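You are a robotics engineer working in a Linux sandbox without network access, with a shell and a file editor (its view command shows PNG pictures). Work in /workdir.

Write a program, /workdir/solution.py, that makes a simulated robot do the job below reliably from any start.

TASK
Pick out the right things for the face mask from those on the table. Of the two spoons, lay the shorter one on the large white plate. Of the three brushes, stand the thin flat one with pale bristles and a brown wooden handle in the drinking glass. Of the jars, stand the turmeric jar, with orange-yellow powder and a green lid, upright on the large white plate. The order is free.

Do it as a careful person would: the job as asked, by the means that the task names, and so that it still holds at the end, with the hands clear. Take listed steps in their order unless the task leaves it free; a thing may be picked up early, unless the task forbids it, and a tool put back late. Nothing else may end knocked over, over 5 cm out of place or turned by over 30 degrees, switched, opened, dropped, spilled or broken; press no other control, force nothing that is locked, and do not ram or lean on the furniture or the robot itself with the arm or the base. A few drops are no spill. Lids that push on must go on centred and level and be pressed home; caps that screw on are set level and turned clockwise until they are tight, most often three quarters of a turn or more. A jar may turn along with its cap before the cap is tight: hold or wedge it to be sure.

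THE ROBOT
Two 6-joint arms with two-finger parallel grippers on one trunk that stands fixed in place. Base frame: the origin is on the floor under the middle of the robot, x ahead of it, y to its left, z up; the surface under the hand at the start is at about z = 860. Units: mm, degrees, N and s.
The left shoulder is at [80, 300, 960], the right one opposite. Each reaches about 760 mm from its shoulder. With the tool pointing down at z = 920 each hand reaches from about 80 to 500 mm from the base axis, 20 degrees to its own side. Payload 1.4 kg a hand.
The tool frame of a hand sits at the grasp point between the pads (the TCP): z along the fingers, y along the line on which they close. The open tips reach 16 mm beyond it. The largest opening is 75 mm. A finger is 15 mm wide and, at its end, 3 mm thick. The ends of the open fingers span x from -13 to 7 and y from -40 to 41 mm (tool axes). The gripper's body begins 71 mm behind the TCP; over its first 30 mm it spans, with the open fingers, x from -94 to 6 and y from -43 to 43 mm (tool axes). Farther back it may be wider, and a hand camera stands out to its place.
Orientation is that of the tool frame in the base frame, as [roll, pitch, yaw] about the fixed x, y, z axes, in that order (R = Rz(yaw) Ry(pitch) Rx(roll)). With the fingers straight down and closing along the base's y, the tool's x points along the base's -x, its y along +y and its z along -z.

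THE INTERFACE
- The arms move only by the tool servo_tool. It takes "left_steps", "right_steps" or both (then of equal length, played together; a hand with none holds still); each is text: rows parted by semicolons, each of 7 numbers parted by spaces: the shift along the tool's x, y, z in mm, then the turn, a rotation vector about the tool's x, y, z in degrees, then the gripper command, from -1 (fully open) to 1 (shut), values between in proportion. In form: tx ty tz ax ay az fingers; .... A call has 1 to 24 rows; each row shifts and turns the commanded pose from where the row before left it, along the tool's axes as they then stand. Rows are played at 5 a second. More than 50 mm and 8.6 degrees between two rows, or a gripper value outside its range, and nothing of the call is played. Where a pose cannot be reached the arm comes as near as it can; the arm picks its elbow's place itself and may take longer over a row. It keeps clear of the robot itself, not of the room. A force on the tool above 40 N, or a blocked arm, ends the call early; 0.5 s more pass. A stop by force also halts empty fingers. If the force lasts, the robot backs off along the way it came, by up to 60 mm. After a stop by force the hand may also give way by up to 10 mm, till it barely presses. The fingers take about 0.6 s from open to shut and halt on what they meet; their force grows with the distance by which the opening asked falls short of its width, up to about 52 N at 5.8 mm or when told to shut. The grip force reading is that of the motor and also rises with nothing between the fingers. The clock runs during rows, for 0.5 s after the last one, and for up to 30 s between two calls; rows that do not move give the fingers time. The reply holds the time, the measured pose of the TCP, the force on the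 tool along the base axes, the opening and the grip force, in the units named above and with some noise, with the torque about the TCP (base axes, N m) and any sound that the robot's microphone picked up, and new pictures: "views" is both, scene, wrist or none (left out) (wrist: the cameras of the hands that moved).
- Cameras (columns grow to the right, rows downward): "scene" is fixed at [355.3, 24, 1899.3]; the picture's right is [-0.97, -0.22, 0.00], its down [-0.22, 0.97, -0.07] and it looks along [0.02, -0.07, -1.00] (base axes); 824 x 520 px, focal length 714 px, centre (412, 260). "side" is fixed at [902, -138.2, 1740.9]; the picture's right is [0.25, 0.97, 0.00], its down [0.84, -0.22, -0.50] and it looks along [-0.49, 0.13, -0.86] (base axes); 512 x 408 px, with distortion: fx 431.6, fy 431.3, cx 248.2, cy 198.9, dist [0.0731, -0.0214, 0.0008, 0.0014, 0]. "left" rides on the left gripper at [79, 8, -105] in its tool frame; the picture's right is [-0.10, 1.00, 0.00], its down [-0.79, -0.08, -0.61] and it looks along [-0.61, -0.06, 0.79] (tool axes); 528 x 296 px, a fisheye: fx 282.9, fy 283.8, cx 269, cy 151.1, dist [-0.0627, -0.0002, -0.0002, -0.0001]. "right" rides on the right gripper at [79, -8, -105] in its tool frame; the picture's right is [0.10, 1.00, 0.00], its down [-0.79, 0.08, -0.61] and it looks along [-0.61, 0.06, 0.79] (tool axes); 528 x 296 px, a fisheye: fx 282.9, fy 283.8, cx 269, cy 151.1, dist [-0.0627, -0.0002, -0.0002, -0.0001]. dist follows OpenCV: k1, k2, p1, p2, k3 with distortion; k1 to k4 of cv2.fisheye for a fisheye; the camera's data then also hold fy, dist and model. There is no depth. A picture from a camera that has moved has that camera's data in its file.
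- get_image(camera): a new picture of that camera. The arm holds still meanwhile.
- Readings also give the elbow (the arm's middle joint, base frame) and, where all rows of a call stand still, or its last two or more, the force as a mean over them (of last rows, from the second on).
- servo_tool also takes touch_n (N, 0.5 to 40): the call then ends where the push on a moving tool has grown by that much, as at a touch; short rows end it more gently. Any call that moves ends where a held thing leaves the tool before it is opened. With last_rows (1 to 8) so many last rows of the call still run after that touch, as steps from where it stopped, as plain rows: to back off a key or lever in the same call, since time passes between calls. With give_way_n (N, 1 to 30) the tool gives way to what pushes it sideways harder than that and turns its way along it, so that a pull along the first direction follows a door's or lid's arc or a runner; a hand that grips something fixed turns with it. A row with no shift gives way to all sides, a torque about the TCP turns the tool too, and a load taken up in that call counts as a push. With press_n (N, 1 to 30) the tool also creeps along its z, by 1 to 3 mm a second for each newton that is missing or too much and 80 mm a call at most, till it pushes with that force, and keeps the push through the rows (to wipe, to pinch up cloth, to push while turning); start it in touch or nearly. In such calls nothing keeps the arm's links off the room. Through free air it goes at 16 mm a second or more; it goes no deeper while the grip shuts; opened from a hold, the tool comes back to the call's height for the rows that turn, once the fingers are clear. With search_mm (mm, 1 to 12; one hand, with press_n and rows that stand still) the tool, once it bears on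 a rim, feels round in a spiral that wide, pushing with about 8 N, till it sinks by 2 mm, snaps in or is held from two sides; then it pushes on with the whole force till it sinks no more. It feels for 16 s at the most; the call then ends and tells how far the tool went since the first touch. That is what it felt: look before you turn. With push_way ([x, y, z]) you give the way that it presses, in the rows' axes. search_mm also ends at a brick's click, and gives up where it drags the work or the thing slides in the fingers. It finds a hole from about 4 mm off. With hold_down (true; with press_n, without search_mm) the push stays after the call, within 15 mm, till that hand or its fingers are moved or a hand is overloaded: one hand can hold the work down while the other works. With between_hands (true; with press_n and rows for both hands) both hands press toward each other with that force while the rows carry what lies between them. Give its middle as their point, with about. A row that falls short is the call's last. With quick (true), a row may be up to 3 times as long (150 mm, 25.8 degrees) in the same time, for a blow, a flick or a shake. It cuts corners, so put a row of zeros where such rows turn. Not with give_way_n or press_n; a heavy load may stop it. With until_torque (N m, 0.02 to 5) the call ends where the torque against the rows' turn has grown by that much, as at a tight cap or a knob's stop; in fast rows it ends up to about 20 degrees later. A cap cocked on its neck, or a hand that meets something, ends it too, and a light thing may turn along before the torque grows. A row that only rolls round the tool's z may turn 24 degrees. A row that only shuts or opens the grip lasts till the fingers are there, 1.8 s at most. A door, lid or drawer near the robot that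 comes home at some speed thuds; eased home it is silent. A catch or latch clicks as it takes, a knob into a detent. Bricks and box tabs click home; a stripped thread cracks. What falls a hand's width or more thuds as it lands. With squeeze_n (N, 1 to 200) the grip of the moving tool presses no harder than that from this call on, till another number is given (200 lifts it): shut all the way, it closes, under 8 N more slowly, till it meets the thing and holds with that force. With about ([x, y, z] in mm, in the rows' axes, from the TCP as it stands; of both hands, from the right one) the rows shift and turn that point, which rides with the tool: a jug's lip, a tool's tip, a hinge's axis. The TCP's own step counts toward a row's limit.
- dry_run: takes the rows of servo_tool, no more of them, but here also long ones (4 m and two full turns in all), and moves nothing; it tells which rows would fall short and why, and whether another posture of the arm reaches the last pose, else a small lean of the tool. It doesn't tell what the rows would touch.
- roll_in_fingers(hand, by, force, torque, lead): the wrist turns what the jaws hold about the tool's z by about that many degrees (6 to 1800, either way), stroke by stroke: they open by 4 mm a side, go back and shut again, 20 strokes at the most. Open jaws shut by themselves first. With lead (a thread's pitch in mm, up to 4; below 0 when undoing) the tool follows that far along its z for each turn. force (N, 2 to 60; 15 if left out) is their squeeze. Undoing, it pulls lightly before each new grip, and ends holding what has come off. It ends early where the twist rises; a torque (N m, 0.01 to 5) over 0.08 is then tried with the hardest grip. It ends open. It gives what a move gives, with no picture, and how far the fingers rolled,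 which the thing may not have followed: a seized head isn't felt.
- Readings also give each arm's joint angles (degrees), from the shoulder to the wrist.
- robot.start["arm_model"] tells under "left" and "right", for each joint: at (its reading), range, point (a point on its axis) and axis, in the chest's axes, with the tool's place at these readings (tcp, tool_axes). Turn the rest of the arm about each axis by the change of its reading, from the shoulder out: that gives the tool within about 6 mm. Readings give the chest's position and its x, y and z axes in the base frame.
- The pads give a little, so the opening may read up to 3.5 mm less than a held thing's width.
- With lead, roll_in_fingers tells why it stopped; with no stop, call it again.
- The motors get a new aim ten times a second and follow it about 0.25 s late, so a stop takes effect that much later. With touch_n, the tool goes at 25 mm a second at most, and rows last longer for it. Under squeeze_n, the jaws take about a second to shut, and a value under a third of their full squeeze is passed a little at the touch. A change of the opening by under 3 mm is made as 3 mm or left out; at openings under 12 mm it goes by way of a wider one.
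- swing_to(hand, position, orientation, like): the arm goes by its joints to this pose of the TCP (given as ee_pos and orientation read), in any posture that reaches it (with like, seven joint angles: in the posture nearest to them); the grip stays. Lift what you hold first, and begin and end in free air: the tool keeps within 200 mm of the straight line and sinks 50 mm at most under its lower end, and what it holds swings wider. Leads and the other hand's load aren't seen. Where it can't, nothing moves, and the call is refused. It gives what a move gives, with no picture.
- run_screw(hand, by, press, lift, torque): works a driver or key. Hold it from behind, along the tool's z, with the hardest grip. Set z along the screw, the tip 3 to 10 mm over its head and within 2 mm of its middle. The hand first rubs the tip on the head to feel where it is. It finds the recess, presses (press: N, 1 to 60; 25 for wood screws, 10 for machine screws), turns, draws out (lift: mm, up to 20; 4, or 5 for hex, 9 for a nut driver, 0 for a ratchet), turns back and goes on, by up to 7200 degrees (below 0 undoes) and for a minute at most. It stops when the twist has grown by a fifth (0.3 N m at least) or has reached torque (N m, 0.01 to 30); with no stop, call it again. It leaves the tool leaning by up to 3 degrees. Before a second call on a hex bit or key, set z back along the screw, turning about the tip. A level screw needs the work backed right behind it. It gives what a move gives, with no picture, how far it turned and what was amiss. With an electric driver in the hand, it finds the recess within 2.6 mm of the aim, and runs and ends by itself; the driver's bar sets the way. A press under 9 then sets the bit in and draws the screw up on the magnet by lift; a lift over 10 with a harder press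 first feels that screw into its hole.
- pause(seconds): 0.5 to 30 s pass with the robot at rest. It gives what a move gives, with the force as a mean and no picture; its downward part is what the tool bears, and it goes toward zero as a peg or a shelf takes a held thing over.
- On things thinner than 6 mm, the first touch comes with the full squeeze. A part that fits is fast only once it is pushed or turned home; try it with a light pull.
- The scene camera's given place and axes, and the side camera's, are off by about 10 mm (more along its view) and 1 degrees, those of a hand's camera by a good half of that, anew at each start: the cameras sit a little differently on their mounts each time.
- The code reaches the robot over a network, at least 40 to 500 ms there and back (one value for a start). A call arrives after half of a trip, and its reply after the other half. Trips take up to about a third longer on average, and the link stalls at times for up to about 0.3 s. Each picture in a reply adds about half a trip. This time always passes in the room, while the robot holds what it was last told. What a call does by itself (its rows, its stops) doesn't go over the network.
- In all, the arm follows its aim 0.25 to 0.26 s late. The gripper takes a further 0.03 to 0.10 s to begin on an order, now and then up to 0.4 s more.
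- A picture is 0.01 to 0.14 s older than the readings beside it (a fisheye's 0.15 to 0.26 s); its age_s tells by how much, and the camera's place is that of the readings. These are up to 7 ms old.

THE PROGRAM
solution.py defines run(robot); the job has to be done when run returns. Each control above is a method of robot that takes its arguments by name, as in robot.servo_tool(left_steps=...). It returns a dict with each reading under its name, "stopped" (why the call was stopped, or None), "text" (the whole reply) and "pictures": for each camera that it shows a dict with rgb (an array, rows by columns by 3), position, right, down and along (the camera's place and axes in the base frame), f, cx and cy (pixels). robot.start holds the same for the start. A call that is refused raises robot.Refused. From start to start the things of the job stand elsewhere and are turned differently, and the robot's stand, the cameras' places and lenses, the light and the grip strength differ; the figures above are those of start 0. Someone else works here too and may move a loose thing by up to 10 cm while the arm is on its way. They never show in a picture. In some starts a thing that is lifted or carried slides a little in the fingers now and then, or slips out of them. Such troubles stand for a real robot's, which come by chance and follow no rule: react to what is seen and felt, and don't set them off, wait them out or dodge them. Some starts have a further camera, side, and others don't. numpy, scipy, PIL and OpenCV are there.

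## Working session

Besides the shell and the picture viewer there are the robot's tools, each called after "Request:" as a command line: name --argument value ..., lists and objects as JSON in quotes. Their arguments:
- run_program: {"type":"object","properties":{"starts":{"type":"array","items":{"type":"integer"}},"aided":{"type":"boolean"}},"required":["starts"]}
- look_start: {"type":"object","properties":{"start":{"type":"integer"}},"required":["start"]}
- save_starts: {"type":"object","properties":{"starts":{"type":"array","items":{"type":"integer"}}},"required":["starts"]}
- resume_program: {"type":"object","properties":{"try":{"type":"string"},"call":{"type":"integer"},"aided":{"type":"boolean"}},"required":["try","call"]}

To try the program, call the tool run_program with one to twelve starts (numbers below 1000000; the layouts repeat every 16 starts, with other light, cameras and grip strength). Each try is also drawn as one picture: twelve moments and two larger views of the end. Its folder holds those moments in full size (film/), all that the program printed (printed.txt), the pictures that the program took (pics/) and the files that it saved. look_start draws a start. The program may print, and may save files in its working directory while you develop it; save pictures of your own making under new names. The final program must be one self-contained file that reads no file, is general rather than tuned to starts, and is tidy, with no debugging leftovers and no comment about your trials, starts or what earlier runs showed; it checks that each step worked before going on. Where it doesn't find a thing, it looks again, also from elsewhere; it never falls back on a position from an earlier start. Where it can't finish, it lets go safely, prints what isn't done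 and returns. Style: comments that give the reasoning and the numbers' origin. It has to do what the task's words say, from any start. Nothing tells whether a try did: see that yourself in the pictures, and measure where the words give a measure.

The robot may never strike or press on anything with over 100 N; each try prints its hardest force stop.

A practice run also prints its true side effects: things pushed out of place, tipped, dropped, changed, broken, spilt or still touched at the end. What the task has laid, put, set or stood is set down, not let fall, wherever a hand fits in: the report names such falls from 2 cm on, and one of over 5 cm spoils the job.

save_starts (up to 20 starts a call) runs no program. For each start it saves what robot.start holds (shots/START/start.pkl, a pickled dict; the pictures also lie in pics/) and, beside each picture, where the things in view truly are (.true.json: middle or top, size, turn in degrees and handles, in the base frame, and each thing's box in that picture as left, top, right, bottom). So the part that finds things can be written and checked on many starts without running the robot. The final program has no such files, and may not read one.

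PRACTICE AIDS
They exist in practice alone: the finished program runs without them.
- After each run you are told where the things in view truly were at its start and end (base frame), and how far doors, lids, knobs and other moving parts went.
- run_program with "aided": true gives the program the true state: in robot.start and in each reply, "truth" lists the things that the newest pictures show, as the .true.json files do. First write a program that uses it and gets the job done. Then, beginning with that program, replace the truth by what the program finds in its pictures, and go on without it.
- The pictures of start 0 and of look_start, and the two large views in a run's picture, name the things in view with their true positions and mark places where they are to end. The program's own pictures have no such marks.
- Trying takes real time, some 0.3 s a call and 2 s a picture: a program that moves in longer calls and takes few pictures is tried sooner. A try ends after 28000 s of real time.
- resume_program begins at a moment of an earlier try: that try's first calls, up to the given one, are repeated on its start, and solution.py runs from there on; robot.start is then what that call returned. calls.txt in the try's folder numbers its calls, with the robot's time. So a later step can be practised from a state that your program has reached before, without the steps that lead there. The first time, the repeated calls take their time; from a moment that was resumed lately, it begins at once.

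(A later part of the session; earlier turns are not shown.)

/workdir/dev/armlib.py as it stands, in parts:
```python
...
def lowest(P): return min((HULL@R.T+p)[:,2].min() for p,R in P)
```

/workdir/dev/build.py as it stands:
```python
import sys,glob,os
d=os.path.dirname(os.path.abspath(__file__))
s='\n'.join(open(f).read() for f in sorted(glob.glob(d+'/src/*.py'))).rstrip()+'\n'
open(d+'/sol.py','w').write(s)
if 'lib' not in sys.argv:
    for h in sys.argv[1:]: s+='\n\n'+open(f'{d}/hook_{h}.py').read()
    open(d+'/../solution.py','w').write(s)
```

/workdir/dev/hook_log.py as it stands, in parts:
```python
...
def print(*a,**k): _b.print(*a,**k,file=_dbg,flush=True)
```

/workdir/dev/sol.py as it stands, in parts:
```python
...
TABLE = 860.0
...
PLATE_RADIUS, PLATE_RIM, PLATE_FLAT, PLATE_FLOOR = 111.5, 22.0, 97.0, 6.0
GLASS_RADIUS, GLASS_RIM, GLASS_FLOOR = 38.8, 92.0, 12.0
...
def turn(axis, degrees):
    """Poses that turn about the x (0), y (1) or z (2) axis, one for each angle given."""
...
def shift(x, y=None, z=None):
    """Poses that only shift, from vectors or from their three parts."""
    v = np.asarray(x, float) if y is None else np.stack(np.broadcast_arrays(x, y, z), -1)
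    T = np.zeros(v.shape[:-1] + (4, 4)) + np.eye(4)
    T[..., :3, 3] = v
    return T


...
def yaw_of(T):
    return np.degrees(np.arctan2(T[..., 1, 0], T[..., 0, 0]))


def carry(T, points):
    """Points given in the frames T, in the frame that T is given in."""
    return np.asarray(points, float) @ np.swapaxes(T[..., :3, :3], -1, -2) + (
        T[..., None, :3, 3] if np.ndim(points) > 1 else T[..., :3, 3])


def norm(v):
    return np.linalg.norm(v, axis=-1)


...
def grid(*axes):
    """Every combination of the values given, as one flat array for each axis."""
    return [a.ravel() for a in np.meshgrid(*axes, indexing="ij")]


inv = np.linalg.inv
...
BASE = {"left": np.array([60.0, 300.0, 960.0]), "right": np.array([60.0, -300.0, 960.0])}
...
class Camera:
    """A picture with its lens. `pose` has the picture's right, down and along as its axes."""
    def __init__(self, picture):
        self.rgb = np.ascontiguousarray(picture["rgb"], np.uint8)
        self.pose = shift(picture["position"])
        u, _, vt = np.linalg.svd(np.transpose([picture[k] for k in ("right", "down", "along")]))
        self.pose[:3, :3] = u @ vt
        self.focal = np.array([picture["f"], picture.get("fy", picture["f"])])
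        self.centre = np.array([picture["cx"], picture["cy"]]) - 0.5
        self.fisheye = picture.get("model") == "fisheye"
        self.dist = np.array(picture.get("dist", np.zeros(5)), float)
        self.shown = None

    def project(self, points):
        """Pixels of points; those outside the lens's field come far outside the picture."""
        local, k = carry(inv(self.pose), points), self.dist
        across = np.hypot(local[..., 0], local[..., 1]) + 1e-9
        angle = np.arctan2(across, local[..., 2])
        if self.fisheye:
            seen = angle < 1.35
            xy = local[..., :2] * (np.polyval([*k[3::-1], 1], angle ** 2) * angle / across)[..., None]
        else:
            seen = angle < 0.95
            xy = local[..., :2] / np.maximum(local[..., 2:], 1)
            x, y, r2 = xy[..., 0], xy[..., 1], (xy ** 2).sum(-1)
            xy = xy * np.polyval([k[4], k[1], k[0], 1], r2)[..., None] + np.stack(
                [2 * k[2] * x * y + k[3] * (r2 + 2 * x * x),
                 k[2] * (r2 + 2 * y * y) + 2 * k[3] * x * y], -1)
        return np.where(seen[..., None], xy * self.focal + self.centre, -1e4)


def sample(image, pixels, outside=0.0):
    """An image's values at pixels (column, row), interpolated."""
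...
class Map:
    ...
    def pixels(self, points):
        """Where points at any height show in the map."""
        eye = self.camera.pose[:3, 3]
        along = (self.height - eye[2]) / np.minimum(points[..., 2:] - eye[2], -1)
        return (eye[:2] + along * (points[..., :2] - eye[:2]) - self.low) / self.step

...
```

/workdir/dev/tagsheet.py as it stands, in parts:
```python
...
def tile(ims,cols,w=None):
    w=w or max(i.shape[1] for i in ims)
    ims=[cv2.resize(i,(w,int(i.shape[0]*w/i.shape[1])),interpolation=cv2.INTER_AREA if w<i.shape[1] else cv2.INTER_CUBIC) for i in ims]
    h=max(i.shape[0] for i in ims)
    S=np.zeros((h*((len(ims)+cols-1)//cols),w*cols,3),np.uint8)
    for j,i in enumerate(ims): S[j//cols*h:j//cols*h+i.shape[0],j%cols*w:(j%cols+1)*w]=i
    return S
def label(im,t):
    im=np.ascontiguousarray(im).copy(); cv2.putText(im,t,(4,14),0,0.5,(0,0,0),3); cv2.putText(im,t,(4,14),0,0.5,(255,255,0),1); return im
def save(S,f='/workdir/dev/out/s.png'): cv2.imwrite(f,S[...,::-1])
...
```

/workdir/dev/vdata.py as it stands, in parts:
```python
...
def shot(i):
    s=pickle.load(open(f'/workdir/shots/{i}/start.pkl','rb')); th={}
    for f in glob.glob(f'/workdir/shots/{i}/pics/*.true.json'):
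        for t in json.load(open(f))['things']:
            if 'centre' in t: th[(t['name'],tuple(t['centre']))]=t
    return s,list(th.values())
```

View /workdir/dev/out/s.png

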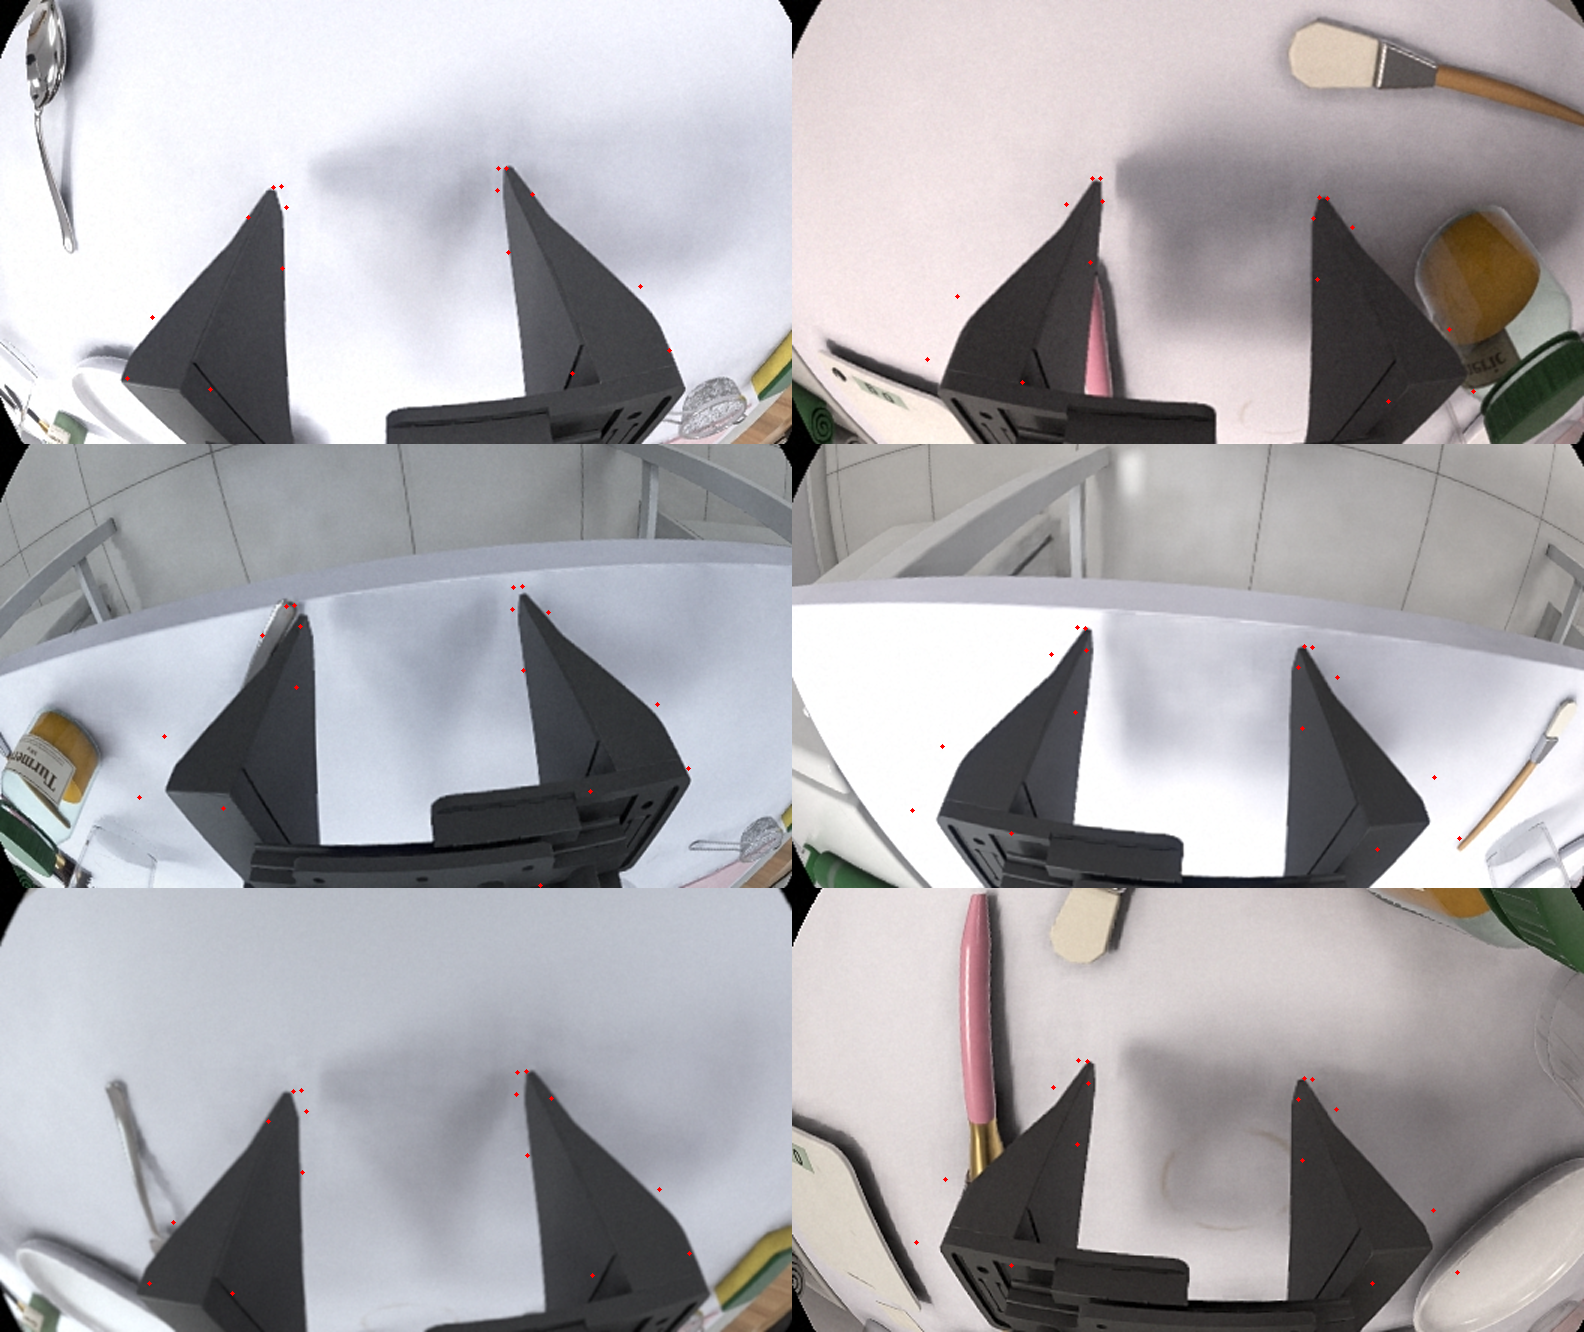

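```bash
cd /workdir/dev && python3 - <<'E'
from sol import *; from vdata import *; from tagsheet import tile,label,save
from cam import Cam
from scipy.optimize import least_squares
np.set_printoptions(suppress=True,precision=1,linewidth=200)
def pose(r,s):
    T=shift(r[s+'_ee_pos']); T[:3,:3]=Rotation.from_euler('xyz',r[s+'_orientation'],degrees=True).as_matrix(); return T
A={0:[],1:[]};D=[]
for side in BASE:
    for i in range(56):
        s,tr=shot(i); C=Camera(s['pictures'][side]); P=pose(s,side)
        g=C.rgb.astype(np.float32).mean(-1); TP=np.array([[6,-39,16],[6,39,16.]])
        pr=C.project(carry(P,TP)); tt=[]
        for u,v in pr.round().astype(int):
            w=g[v-30:v+45,u-35:u+35]; th=(np.percentile(w,90)+np.percentile(w,8))/2
            n,l=cv2.connectedComponents((w<th).astype(np.uint8)); k=np.bincount(l[-1][l[-1]>0]).argmax(); ys,xs=np.nonzero(l==k)
            tt.append([xs[ys<=ys.min()+1].mean()+u-35,ys.min()+v-30-0.5])
        r=least_squares(lambda d:(C.project(carry(P,TP-d))-tt).ravel(),np.zeros(3))
        if r.cost>2 or norm(r.x)>22: continue
        D.append(r.x); m=(g<th).astype(np.float32)
        # outer edge on the plane x=7, inner on y=37.5
        a,z=np.meshgrid(np.arange(-10,40,.5),np.arange(20,-75,-.5))
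        b,z2=np.meshgrid(np.arange(-70,20,.5),np.arange(20,-75,-.5))
        for sg in(1,-1):
            A[0].append(sample(m,C.project(carry(P,np.stack([0*a+7,sg*(a+37.5),z],-1).reshape(-1,3)-r.x))).reshape(a.shape))
            A[1].append(sample(m,C.project(carry(P,np.stack([b,sg*(0*b+37.5),z2],-1).reshape(-1,3)-r.x))).reshape(b.shape))
print(len(D),np.mean(D,0),np.std(D,0),np.abs(D).max(0))
o=np.median(A[0],0); n=np.median(A[1],0)
for k in range(8,190,10):
    print(20-k/2,'outer',-10+np.flatnonzero(o[k]>.5).max()/2 if (o[k]>.5).any() else None,'inner x',-70+np.flatnonzero(n[k]>.5).min()/2 if (n[k]>.5).any() else None)
E
```

```text
104 [-0.3 -0.5  2. ] [5.1 3.5 5.6] [12.   9.9 13.1]
16.0 outer None inner x -5.0
11.0 outer 2.5 inner x -9.5
6.0 outer 3.0 inner x -14.0
1.0 outer 4.0 inner x -18.0
-4.0 outer 5.0 inner x -21.5
-9.0 outer 6.0 inner x -24.5
-14.0 outer 7.5 inner x -27.5
-19.0 outer 9.5 inner x -30.5
-24.0 outer 11.5 inner x -34.0
-29.0 outer 13.5 inner x -70.0
-34.0 outer 15.5 inner x -70.0
-39.0 outer 17.5 inner x -70.0
-44.0 outer 20.0 inner x -68.5
-49.0 outer 21.5 inner x -57.0
-54.0 outer 22.5 inner x -45.0
-59.0 outer 22.5 inner x -33.5
-64.0 outer 21.0 inner x -22.0
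-69.0 outer 19.0 inner x -10.5
-74.0 outer 8.0 inner x 0.5
```

```bash
cd /workdir/dev && cat > src/20_vision.py <<'E'
# ---------------------------------------------------------------------------------- cameras
class Camera:
    """A picture with its lens. `pose` has the picture's right, down and along as its axes;
    `shown` marks the pixels that show the room, not the lens's black corners or the fingers."""

    def __init__(self, picture):
        self.rgb = np.asarray(picture["rgb"], np.float32)
        self.pose = shift(picture["position"])
        u, _, vt = np.linalg.svd(np.transpose([picture[k] for k in ("right", "down", "along")]))
        self.pose[:3, :3] = u @ vt
        self.focal = np.array([picture["f"], picture.get("fy", picture["f"])])
        self.centre = np.array([picture["cx"], picture["cy"]]) - 0.5
        self.fisheye = picture.get("model") == "fisheye"
        self.dist = np.array(picture.get("dist", np.zeros(5)), float)
        self.shown = np.ones(self.rgb.shape[:2], np.float32)
        if self.fisheye:
            rows, columns = np.indices(self.shown.shape)
            self.shown[np.hypot(columns - self.centre[0], rows - self.centre[1]) > 266] = 0

    def project(self, points):
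        """Pixels of points; those outside the lens's field come far outside the picture."""
        local, k = carry(inv(self.pose), points), self.dist
        across = np.hypot(local[..., 0], local[..., 1]) + 1e-9
        angle = np.arctan2(across, local[..., 2])
        if self.fisheye:
            seen = angle < 1.6
            bent = np.polyval([*k[3::-1], 1], angle ** 2) * angle
            xy = local[..., :2] * (bent / across)[..., None]
        else:
            seen = angle < 0.95
            xy = local[..., :2] / np.maximum(local[..., 2:], 1)
            x, y, r2 = xy[..., 0], xy[..., 1], (xy ** 2).sum(-1)
            xy = xy * np.polyval([k[4], k[1], k[0], 1], r2)[..., None] + np.stack(
                [2 * k[2] * x * y + k[3] * (r2 + 2 * x * x),
                 k[2] * (r2 + 2 * y * y) + 2 * k[3] * x * y], -1)
        return np.where(seen[..., None], xy * self.focal + self.centre, -1e4)

    def silhouette(self, bodies):
        """A mask of convex bodies, each given by points on it."""
        return fill(self.shown.shape, [self.project(body) for body in bodies])

    def balanced(self):
        """The picture with its bright parts, mostly the white table, made white."""
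        grey = self.rgb.mean(-1)[::4, ::4]
        low, high = np.percentile(grey, [60, 90])
        return self.rgb / (self.rgb[::4, ::4][(grey >= low) & (grey <= high)].mean(0) + 1)


def fill(shape, outlines):
    """A mask of the convex hulls of sets of pixels, placed to 1/16 pixel."""
    mask = np.zeros(shape, np.uint8)
    for pixels in outlines:
        pixels = pixels[pixels[:, 0] > -5e3]
        if len(pixels) > 2:
            cv2.fillConvexPoly(mask, cv2.convexHull((16 * pixels).astype(np.int32)), 1, shift=4)
    return mask


def sample(image, pixels):
    """An image's values at pixels (column, row), interpolated; 0 outside it."""
    flat = np.asarray(pixels, np.float32).reshape(-1, 2)
    table = np.resize(flat, (-(-len(flat) // 1024), 1024, 2))       # remap wants two axes
    values = cv2.remap(image.astype(np.float32, copy=False), table, None, cv2.INTER_LINEAR)
    return values.reshape(-1, *image.shape[2:])[:len(flat)].reshape(
        np.shape(pixels)[:-1] + image.shape[2:])


def disc(radius):
    return cv2.getStructuringElement(cv2.MORPH_ELLIPSE, (2 * max(1, int(round(radius))) + 1,) * 2)


def blur(image, sigma):
    return cv2.GaussianBlur(image, (0, 0), sigma)


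def ramp(value, low, high):
    """0 at `low`, 1 at `high`: a soft threshold."""
    return np.clip((value - low) / (high - low), 0, 1).astype(np.float32)


def circle(radius, z, count=32):
    a = np.arange(count) * 2 * np.pi / count
    return np.column_stack([radius * np.cos(a), radius * np.sin(a), z + 0 * a])


def climb(score, start, steps, halvings):
    """Pattern search for the best values near `start`. `score` takes rows of values."""
    moves = np.column_stack(grid(*[[0, -1, 1]] * len(start))) * steps
    best = np.array(start, float)
    for _ in range(halvings + 1):
        for _ in range(12):
            scores = score(best + moves)
            best = best + moves[scores.argmax()]
            if scores.argmax() == 0:
                break
        moves = moves / 2
    return best, scores.max()


# ------------------------------------------------------------------------ the hand's camera
def finger_bodies(opening):
    """The fingers and their rail as convex bodies in tool axes, from their outline in the
    hand's camera: at each z, the x of the back edge and the thickness."""
    outline = [(16, -4, 2), (4, -15, 3.3), (-12, -26, 6.8), (-30, -37, 14), (-50, -46, 22),
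               (-68, -52, 21)]
    cuts = [[(6 if z > 10 else 7, 0, z), (6 if z > 10 else 7, thick, z), (back, 0, z)]
            for z, back, thick in outline]
    bodies = [(np.array(a + b) + [0, opening / 2, 0]) * [1, side, 1]
              for a, b in zip(cuts, cuts[1:]) for side in (1, -1)]
    return bodies + [np.column_stack(grid([-40.0, 11.0], np.linspace(-46, 46, 5), [-65.0, -80.0]))]


def fit_mount(looks):
    """How far the hand's camera sits from its given place (up to 13 mm on each tool axis), from
    where the black fingers show. Several looks outvote dark things behind the fingers."""
    darks = []
    for camera, _, _ in looks:
        grey = camera.rgb.mean(-1)[:230]            # the rail, below that, is modelled too roughly
        black, white = np.percentile(grey[120:, 130:400], [6, 70])
        darks.append(2 * ramp(grey, 0.5 * (black + white), 0.8 * black + 0.2 * white) - 1)

    def score(offsets):
        return np.array([sum(
            dark[camera.silhouette([carry(pose, body - offset)
                                    for body in finger_bodies(opening)[:-1]])[:230] > 0].sum()
            for dark, (camera, pose, opening) in zip(darks, looks)) for offset in offsets])

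    return np.clip(climb(score, np.zeros(3), 4.0, 3)[0], -20, 20)


# ------------------------------------------------------------------------ maps of the table
class Map:
    """A picture laid out on a level plane, with what tells the things apart. Colours are taken
    relative to the bright ground round each point, which cancels the camera's exposure and
    colour cast, and soft shadows too."""

    def __init__(self, camera, low, high, step, table=TABLE):
        self.camera, self.low, self.step, self.table = camera, np.array(low, float), step, table
        x, y = np.meshgrid(np.arange(low[0], high[0], step), np.arange(low[1], high[1], step))
        self.points = np.stack([x, y, 0 * x + table + 5], -1)
        pixels = camera.project(self.points)
        self.valid = (sample(camera.shown, pixels) > 0.99).astype(np.float32)
        self.rgb = sample(camera.rgb, pixels) * self.valid[..., None] + 1
        ratio = self.rgb / self.ground(24)          # wider than a spoon's bowl
        red, green, blue = np.moveaxis(ratio, -1, 0)
        self.dark = (1 - ratio.mean(-1)) * self.valid
        # The wood reads 0.3 to 0.5 less in blue than in red, with green halfway; in the pink
        # brush, green is the lowest.
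        warm = (red - blue) / (red + 0.1) * self.valid
        green_share = (green - blue) / np.maximum(red - blue, 0.01)
        self.wood = (ramp(warm, 0.10, 0.26) * ramp(red, 0.25, 0.45)
                     * ramp(green_share, 0.15, 0.35) * ramp(green_share, 0.95, 0.75))
        # The bristles are only a faint cream, and the ferrule may be all glare but its outline.
        self.odd = ramp(blur(np.maximum(self.dark, 2 * warm), 3 / step), 0.03, 0.13) * self.valid
        # Steel mirrors the dark room, with highlights that the closing fills; shadows are paler.
        filled = cv2.morphologyEx(self.dark, cv2.MORPH_CLOSE, disc(3.5 / step))
        self.steel = ramp(filled, 0.10, 0.36) * self.valid
        self.solid = ramp(filled, 0.25, 0.45) * self.valid

    def ground(self, radius):
        """The colour left when all darker things narrower than twice the radius are taken away."""
        coarse = cv2.resize(self.rgb, None, fx=self.step / 4, fy=self.step / 4,
                            interpolation=cv2.INTER_AREA)
        closed = cv2.morphologyEx(cv2.medianBlur(coarse, 3), cv2.MORPH_CLOSE, disc(radius / 4))
        return cv2.resize(blur(closed, 0.8), self.valid.shape[::-1])

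    def pixels(self, points):
        """Where points at any height show in the map."""
        eye = self.camera.pose[:3, 3]
        along = (self.table + 5 - eye[2]) / np.minimum(points[..., 2:] - eye[2], -1)
        return (eye[:2] + along * (points[..., :2] - eye[:2]) - self.low) / self.step

    def under(self, pixels, height):
        """The places on the table of points that show at these pixels and are this high."""
        eye = self.camera.pose[:3, 3]
        along = (self.table + height - eye[2]) / (self.table + 5 - eye[2])
        return eye[:2] + along * (self.low + self.step * np.asarray(pixels) - eye[:2])

    def poses(self, values):
        """Poses on the table from rows of x, y and heading."""
        return shift(values[..., 0], values[..., 1], self.table) @ turn(2, values[..., 2])


def peaks(image, count, apart):
    """Pixels of the highest values, no two of them nearer than `apart`."""
    image, found = image.copy(), []
    for _ in range(count):
        found.append(cv2.minMaxLoc(image)[3])
        cv2.circle(image, found[-1], int(apart), float(image.min()), -1)
    return found


# -------------------------------------------------------------------- the spoon and the brush
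def patch(xs, ys, z):
    return np.column_stack(grid(xs, ys, [z]))


def oval(a, b, z):
    return circle(1, 0, 16) * [a, b, 0] + [46.5, 0, z]


# Parts of each shape: points, the feature looked for there, and its weight. A part with a
# negative weight lies beside or beyond the thing, where the feature must not be: this is what
# tells the teaspoon (140 mm, bowl 47 x 29) from the long spoon (195 mm, bowl 65 x 40).
SHAPES = {
    "spoon": [(np.vstack([oval(19, 10.5, 7), oval(9, 5, 5)[::2]]), "steel", 0.45),
              (patch(np.linspace(-22, 20, 10), [0], 9), "steel", 0.25),
              (patch(np.linspace(-66, -28, 6), [-2, 2], 5), "steel", 0.30),
              (np.delete(oval(30, 21, 7), [7, 8, 9], 0), "solid", -1.0),
              (patch(np.linspace(-66, 14, 7), [-11, 11], 6), "solid", -0.6),
              (patch(np.linspace(-98, -78, 4), [-2, 2], 2), "solid", -0.5)],
    "brush": [(patch(np.linspace(-26, 25, 8), [-2.5, 0, 2.5], 4), "wood", 0.45),
              (patch(np.linspace(-78, -32, 8), [-1.3, 1.3], 4), "wood", 0.35),
              (np.vstack([patch([34, 42], [-4, 4], 3), patch([54, 64, 74], [-6, 0, 6], 3)]),
               "odd", 0.20),
              (patch([31, 35, 39, 43], [-2, 2], 4), "wood", -0.3),
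              (patch(np.linspace(-76, 24, 8), [-8.5, 8.5], 4), "wood", -0.8),
              (patch([-85, -90, -95], [-2, 2], 4), "wood", -0.2),
              (patch([-94, -106, -118, -130], [-5, 5], 3), "odd", -0.15)],
}
# A point of the shape, and the feature that has to show there.
ANCHORS = {"spoon": ([46.5, 0, 0], "solid"), "brush": ([-10.0, 0, 0], "wood")}


def shape_score(view, name, poses):
    """1 for a thing that is all there, 0 and less for none; hidden parts count for nothing."""
    total = 0
    for points, feature, weight in SHAPES[name]:
        pixels = view.pixels(carry(poses, points))
        present = sample(getattr(view, feature), pixels).mean(-1)
        if weight > 0:
            present = 2 * present - sample(view.valid, pixels).mean(-1)
        total = total + weight * present
    return total


def find_flat(view, name, near=None, within=np.inf, turned=180.0):
    """The best fit of the spoon or the brush, as (pose, score); with `near`, the best one that
    is at most so far from that pose and turned by at most so much."""
    anchor, feature = ANCHORS[name]
    core = blur(getattr(view, feature), (6 if name == "spoon" else 1.5) / view.step)
    every = max(1, int(round((4 if name == "spoon" else 3) / view.step)))
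    seeds = view.points[::every, ::every][core[::every, ::every] > 0.55][:, :2]
    headings = np.arange(-turned, turned, 4.0)
    if near is not None:
        seeds = seeds[norm(seeds - carry(near, anchor)[:2]) < within]
        headings = headings + yaw_of(near)
    if not len(seeds):
        return None, -1.0
    seeds = seeds[::1 + len(seeds) // 2500]

    def poses(values):
        return view.poses(values) @ shift(-np.array(anchor))

    def score(values):
        return shape_score(view, name, poses(values))

    i, heading = grid(np.arange(len(seeds)), headings)
    values = np.column_stack([seeds[i], heading])
    scores = np.concatenate([score(part) for part in np.array_split(values, 1 + len(i) // 20000)])
    fits = []
    for _ in range(4):
        start = values[scores.argmax()]
        fits.append(climb(score, start, np.array([2.0, 2.0, 2.0]), 2))
        scores[(norm(values[:, :2] - start[:2]) < 30)
               & (np.cos(np.radians(values[:, 2] - start[2])) > 0.8)] = -9
    best, quality = max(fits, key=lambda fit: fit[1])
    return poses(best), quality


# ------------------------------------------------------------------- the plate and the glass
def ring_search(view, image, radius, height, score):
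    """The best level ring, as (pose, score). `image` shows where its line may be; the likeliest
    places are then judged by `score(centres, radii)`, with 4 % allowed on the size."""
    centre = view.points[0, 0] + [0, 0, height - 5]
    size = norm(view.pixels(centre + [radius, 0, 0]) - view.pixels(centre))
    offsets = np.indices((2 * int(size) + 7,) * 2) - (int(size) + 3)
    kernel = np.exp(-0.5 * ((np.hypot(*offsets) - size) / (1 + size / 60)) ** 2).astype(np.float32)
    votes = cv2.filter2D(image, -1, kernel / kernel.sum(), borderType=cv2.BORDER_CONSTANT)

    def judged(values):
        centres = np.column_stack([values[:, :2], 0 * values[:, 0] + view.table + height])
        return score(centres, values[:, 2]) - ramp(np.abs(values[:, 2] / radius - 1), 0.04, 0.1)

    best, quality = max((climb(judged, [*view.under(peak, height), radius],
                               np.array([2.0, 2.0, 1.0]), 2) for peak in peaks(votes, 8, size / 3)),
                        key=lambda fit: fit[1])
    return shift(*best[:2], view.table), quality


def round_samples(view, image, centres, radii):
    return sample(image, view.pixels(centres[:, None] + radii[:, None, None] * circle(1, 0, 72)))


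def find_plate(view):
    """The rim is a bright ring between the shadow under it and the shade of its inner slope."""
    shade = np.log(blur(view.rgb.mean(-1), 0.6 / view.step))
    ridge = shade - cv2.morphologyEx(shade, cv2.MORPH_OPEN, disc(6 / view.step))
    inside = cv2.erode(view.valid, disc(8 / view.step))

    def score(centres, radii):
        rim, outer, inner = (round_samples(view, shade, centres, radii + d) for d in (0, 5, -5))
        return ((ramp(rim - outer, 0, 0.10) + ramp(rim - inner, 0, 0.06)) / 2
                * round_samples(view, inside, centres, radii)).mean(-1)

    return ring_search(view, ramp(ridge, 0.01, 0.06) * inside, PLATE_RADIUS - 2.5, PLATE_RIM, score)


def find_glass(view):
    """From above, little shows of the glass but its rim: a thin dark ring, clear on both sides."""
    shade = np.log(view.rgb.mean(-1))
    furrow = cv2.morphologyEx(shade, cv2.MORPH_CLOSE, disc(4 / view.step)) - shade
    inside = cv2.erode(view.valid, disc(6 / view.step))

    def score(centres, radii):
        rim, outer, inner = (round_samples(view, shade, centres, radii + d) for d in (0, 4, -4))
        return (ramp(np.minimum(outer, inner) - rim, 0.02, 0.16)
                * round_samples(view, inside, centres, radii)).mean(-1)

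    return ring_search(view, ramp(furrow, 0.04, 0.2) * inside, GLASS_RADIUS, GLASS_RIM, score)
E
python3 build.py lib; cat > tscene.py <<'E'
import sys,time
from sol import *; from vdata import *; from tagsheet import tile,label,save
np.set_printoptions(suppress=True,precision=1,linewidth=200)
NM={'brush':'mask brush','spoon':'teaspoon','glass':'tumbler','plate':'plate'}
for i in range(int(sys.argv[1]),int(sys.argv[2])):
    s,tr=shot(i); C=Camera(s['pictures']['scene']); t=time.time(); M=Map(C,(260,-620),(900,620),1.5)
    R={'plate':find_plate(M),'glass':find_glass(M),'spoon':find_flat(M,'spoon'),'brush':find_flat(M,'brush')}
    line=f'{i:2d} {time.time()-t:.1f}s'
    for n,(T,q) in R.items():
        th=[x for x in tr if x['name']==NM[n]]
        if not th or T is None: line+=f' | {n} {q:.2f} ?'; continue
        e=T[:2,3]-th[0]['centre'][:2]
        if n=='plate': e0=e; line+=f' | {q:.2f} {e[0]:4.0f}{e[1]:4.0f}'; continue
        e=e-e0; dy=(yaw_of(T)-th[0]['yaw']+180)%360-180
        line+=f' | {n[0]} {q:5.2f} {e[0]:5.0f}{e[1]:5.0f}'+(f'{dy:5.0f}' if n!='glass' else '')+(' *' if norm(e)>25 or (n!='glass' and abs(dy)>10) else '  ')
    print(line,flush=True)
E
python3 tscene.py 0 28 > out/a.txt & python3 tscene.py 28 56 > out/b.txt; wait; cat out/a.txt out/b.txt
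```

```text
 0 0.7s | 0.92    2  -0 | g  0.95    -1    2   | s  1.00    -3    3    0   | b  0.75    -0   -0   -0  
 1 0.4s | 0.97  -11 -21 | g  1.00     5    6   | s  0.95     6    1    1   | b  0.97     5    6    1  
 2 0.7s | 0.92   16   6 | g  0.95    -0   -2   | s  0.86   389 -559   83 * | b  0.82     0   -4    0  
 3 0.5s | 1.00    8  20 | g  1.00    -1   -4   | s  0.99    -2   -2   -0   | b  0.89     0   -4   -0  
 4 0.3s | 0.96   14 -17 | g  0.99    -1    1   | s  0.86   -89  205 -102 * | b  0.10    -3    2    0  
 5 0.5s | 0.99  -14  -7 | g  1.00     1    6   | s  0.73   -27   97  172 * | b  0.82     2   11   -0  
 6 0.7s | 0.95   -2  -1 | g  1.00     1    1   | s  0.98     2    2    1   | b  0.90    -2    1   -0  
 7 0.6s | 0.75    6  -2 | g  1.00    -0    3   | s  0.97     3    1    1   | b  0.89     1    1    0  
 8 0.4s | 0.95   23  -6 | g  1.00     0    0   | s  0.62    53 -379  -14 * | b  0.99    -0   -2    0  
 9 0.6s | 0.92    4 -16 | g  0.98    -2    7   | s  0.99     5    4    0   | b  0.91     0    9   -1  
10 0.5s | 0.91  -28 -15 | g  1.00    -1    8   | s  0.95     6    4   -1   | b  0.84    -0    6    0  
11 0.5s | 0.95    0  11 | g  1.00    -4   -1   | s  0.95   -18  148  108 * | b  0.87    -5    0    0  
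12 0.6s | 0.97    7  22 | g  1.00    -1   -0   | s  1.00    -3    1    0   | b  0.86     3    0    0  
13 0.7s | 0.83   11   0 | g  0.88    -2   -4   | s  0.77  -101 -548  -80 * | b  0.92    -4   -2   -0  
14 0.5s | 0.94   27 -16 | g  1.00    -3   -4   | s  1.00    -6    2    0   | b  0.93    -9   -5    0  
15 0.5s | 1.00   11  -7 | g  1.00     1    2   | s  0.81     1   -4    0   | b  0.98     1    1    0  
16 0.7s | 0.93   18 -12 | g  1.00    -3    4   | s  0.99     3    5   -1   | b  0.78    -2    6   -2  
17 0.6s | 0.94   15   4 | g  1.00    -0   -1   | s  0.69   -99 -628 -140 * | b  0.91     0   -4    1  
18 0.7s | 0.96   -5 -13 | g  0.86    -0    5   | s  0.81   -56 -589  -94 * | b  0.84     3    3   -1  
19 0.5s | 0.97   -4   8 | g  0.99    -2    1   | s  0.98    -0    3   -0   | b  0.86    -3    1   -0  
20 0.4s | 0.94   13  10 | g  1.00    -6   -3   | s  0.71    -1    3   -2   | b  0.17   -10    1   -1  
21 0.5s | 0.92  -27   8 | g  0.99     2    0   | s  0.99     1    2    1   | b  0.86    -1    3    0  
22 0.7s | 0.80    4  13 | g  1.00    -1   -2   | s  0.86    -4    2    2   | b  0.75     2   -1    1  
23 0.5s | 0.97  -21 -28 | g  0.98     2    7   | s  0.64     4    5    4   | b  0.96     2    9    0  
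24 0.7s | 0.97   -5   2 | g  1.00     1   -2   | s  0.82   -87 -628   90 * | b  0.98     0   -3    0  
25 0.6s | 0.96    1 -19 | g  1.00    -0    2   | s  1.00     1    2    0   | b  0.99    -1    2   -0  
26 0.5s | 1.00   20   6 | g  1.00    -6   -1   | s  1.00    -4    5    0   | b  0.97    -6   -0   -0  
27 0.7s | 0.97  -16  21 | g  1.00     2   -2   | s  0.74     5  150  107 * | b  0.95    -1   -4    0  
28 0.8s | 0.95    3  -8 | g  0.97    -1    8   | s  1.00     6    5   -2   | b  0.86    -1    9   -1  
29 0.7s | 0.97    7   8 | g  0.99     2   -1   | s  0.87    -2   -4   -0   | b  0.80    -0   -4   -0  
30 0.7s | 0.93   -6  12 | g  1.00    -2   -1   | s  0.99    -1    3    1   | b  0.92    -2   -1    0  
31 0.5s | 0.99   -2   0 | g  1.00     2    1   | s  0.99   355 -634  -80 * | b  0.97     2   -1    0  
32 0.6s | 0.93  -22 -30 | g  1.00    -3    5   | s  0.97     4    8   -3   | b  0.72    -5    6   -2  
33 0.7s | 0.93   -1  -7 | g  1.00     4    3   | s  0.94   392 -433   42 * | b  0.96     6   -0    1  
34 0.5s | 1.00   12  -4 | g  1.00    -2   -0   | s  0.88   386 -559   82 * | b  0.98    -1   -1   -0  
35 0.4s | 0.99    8  16 | g  1.00     6    1   | s  0.98     1    0    2   | b  0.98     8   -1    0  
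36 0.6s | 0.90   -8  -1 | g  1.00     1    2   | s  0.85  -143 -535  178 * | b  0.44   433 -146   56 *
37 0.6s | 0.57   -7 -17 | g  1.00    -2    4   | s  0.66   287 -507  -97 * | b  0.86     2    9    0  
38 0.6s | 0.93   -6  13 | g  1.00    -1   -1   | s  0.91    -3    4    2   | b  0.69   -54   12 -180 *
39 0.5s | 1.00   20  -4 | g  0.99     0    1   | s  0.80    94 -936 -116 * | b  0.65     2   -0    0  
40 0.4s | 1.00  -16 -14 | g  1.00    -0    2   | s  0.63  -133  138   82 * | b  1.00     0    1    0  
41 0.7s | 0.92  -10  -1 | g  1.00    -1    7   | s  1.00     7    3    0   | b  0.91     3   11   -1  
42 0.3s | 0.94    5 -18 | g  1.00    -1    5   | s  1.00     2    1    0   | b  0.94     3    5    0  
43 0.4s | 0.97  -14 -11 | g  1.00     1    5   | s  0.87   -32  119  106 * | b  0.88     5    7    0  
44 0.6s | 0.93    6 -12 | g  1.00     0   -2   | s  1.00    -6    2    0   | b  0.94     3   -4    0  
45 0.7s | 0.93   -0   9 | g  0.96     2    1   | s  0.87    -2   -1    2   | b  0.82     2   -2    0  
46 0.6s | 1.00  -18  15 | g  1.00     2   -0   | s  0.98     1   -1    0   | b  0.96     1   -3    0  
47 0.6s | 0.94  -23 -17 | g  1.00    -3    4   | s  0.76  -104   89   89 * | b  0.95    -3    7   -0  
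48 0.6s | 0.96   -9  -5 | g  1.00    -1    1   | s  0.97     1    3    0   | b  0.78    -2    1   -1  
49 0.5s | 0.95   -1  15 | g  1.00     1   -3   | s  0.85   -69 -595 -134 * | b  0.95     3   -4    1  
50 0.4s | 0.93   14  -8 | g  1.00    -3    3   | s  0.87     3    1   -2   | b  0.91    -1    4   -1  
51 0.6s | 0.93   17   6 | g  1.00     2    2   | s  0.96     2   -1    0   | b  0.85     7    1    0  
52 0.5s | 0.94  -11 -14 | g  1.00     0    3   | s  0.90   -62  204 -101 * | b  0.38   428 -149   57 *
53 0.5s | 0.99    5 -16 | g  1.00     2    5   | s  1.00     2   -1    0   | b  0.80     1    4    1  
54 0.9s | 0.94   10  -2 | g  1.00    -2    4   | s  0.89     1    5    2   | b  0.89    -4    4   -1  
55 0.5s | 1.00    2   5 | g  1.00     1   -0   | s  0.70   371 -554   62 * | b  0.93     1    1    0  
```

```bash
cd /workdir/dev && cat > crop.py <<'E'
from sol import *
def crop(M,T,k=1.0,w=130,h=55,img=None):
    x,y=np.meshgrid(np.arange(-w,w,k),np.arange(-h,h,k)); P=M.pixels(carry(T,np.stack([x,y,0*x+5],-1).reshape(-1,3)).reshape(*x.shape,3))
    return np.clip(sample(M.rgb if img is None else img,P),0,255).astype(np.uint8)
E
python3 - <<'E'
from sol import *; from vdata import *; from tagsheet import tile,label,save; from crop import crop
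ims=[]
for i in [2,4,11,13,17,18,24,31,33,34,36,39,43,49,52,55,22,29,38,45,50,54,15,23]:
    s,tr=shot(i); C=Camera(s['pictures']['scene']); M=Map(C,(260,-620),(900,620),1.5)
    T,q=find_flat(M,'spoon'); ims.append(label(crop(M,T,0.65),f'{i} {q:.2f}'))
for i in (36,38,52,39):
    s,tr=shot(i); C=Camera(s['pictures']['scene']); M=Map(C,(260,-620),(900,620),1.5)
    T,q=find_flat(M,'brush'); ims.append(label(crop(M,T,0.65),f'{i} {q:.2f}'))
save(tile(ims,4))
E
```

```text
(no output)
```

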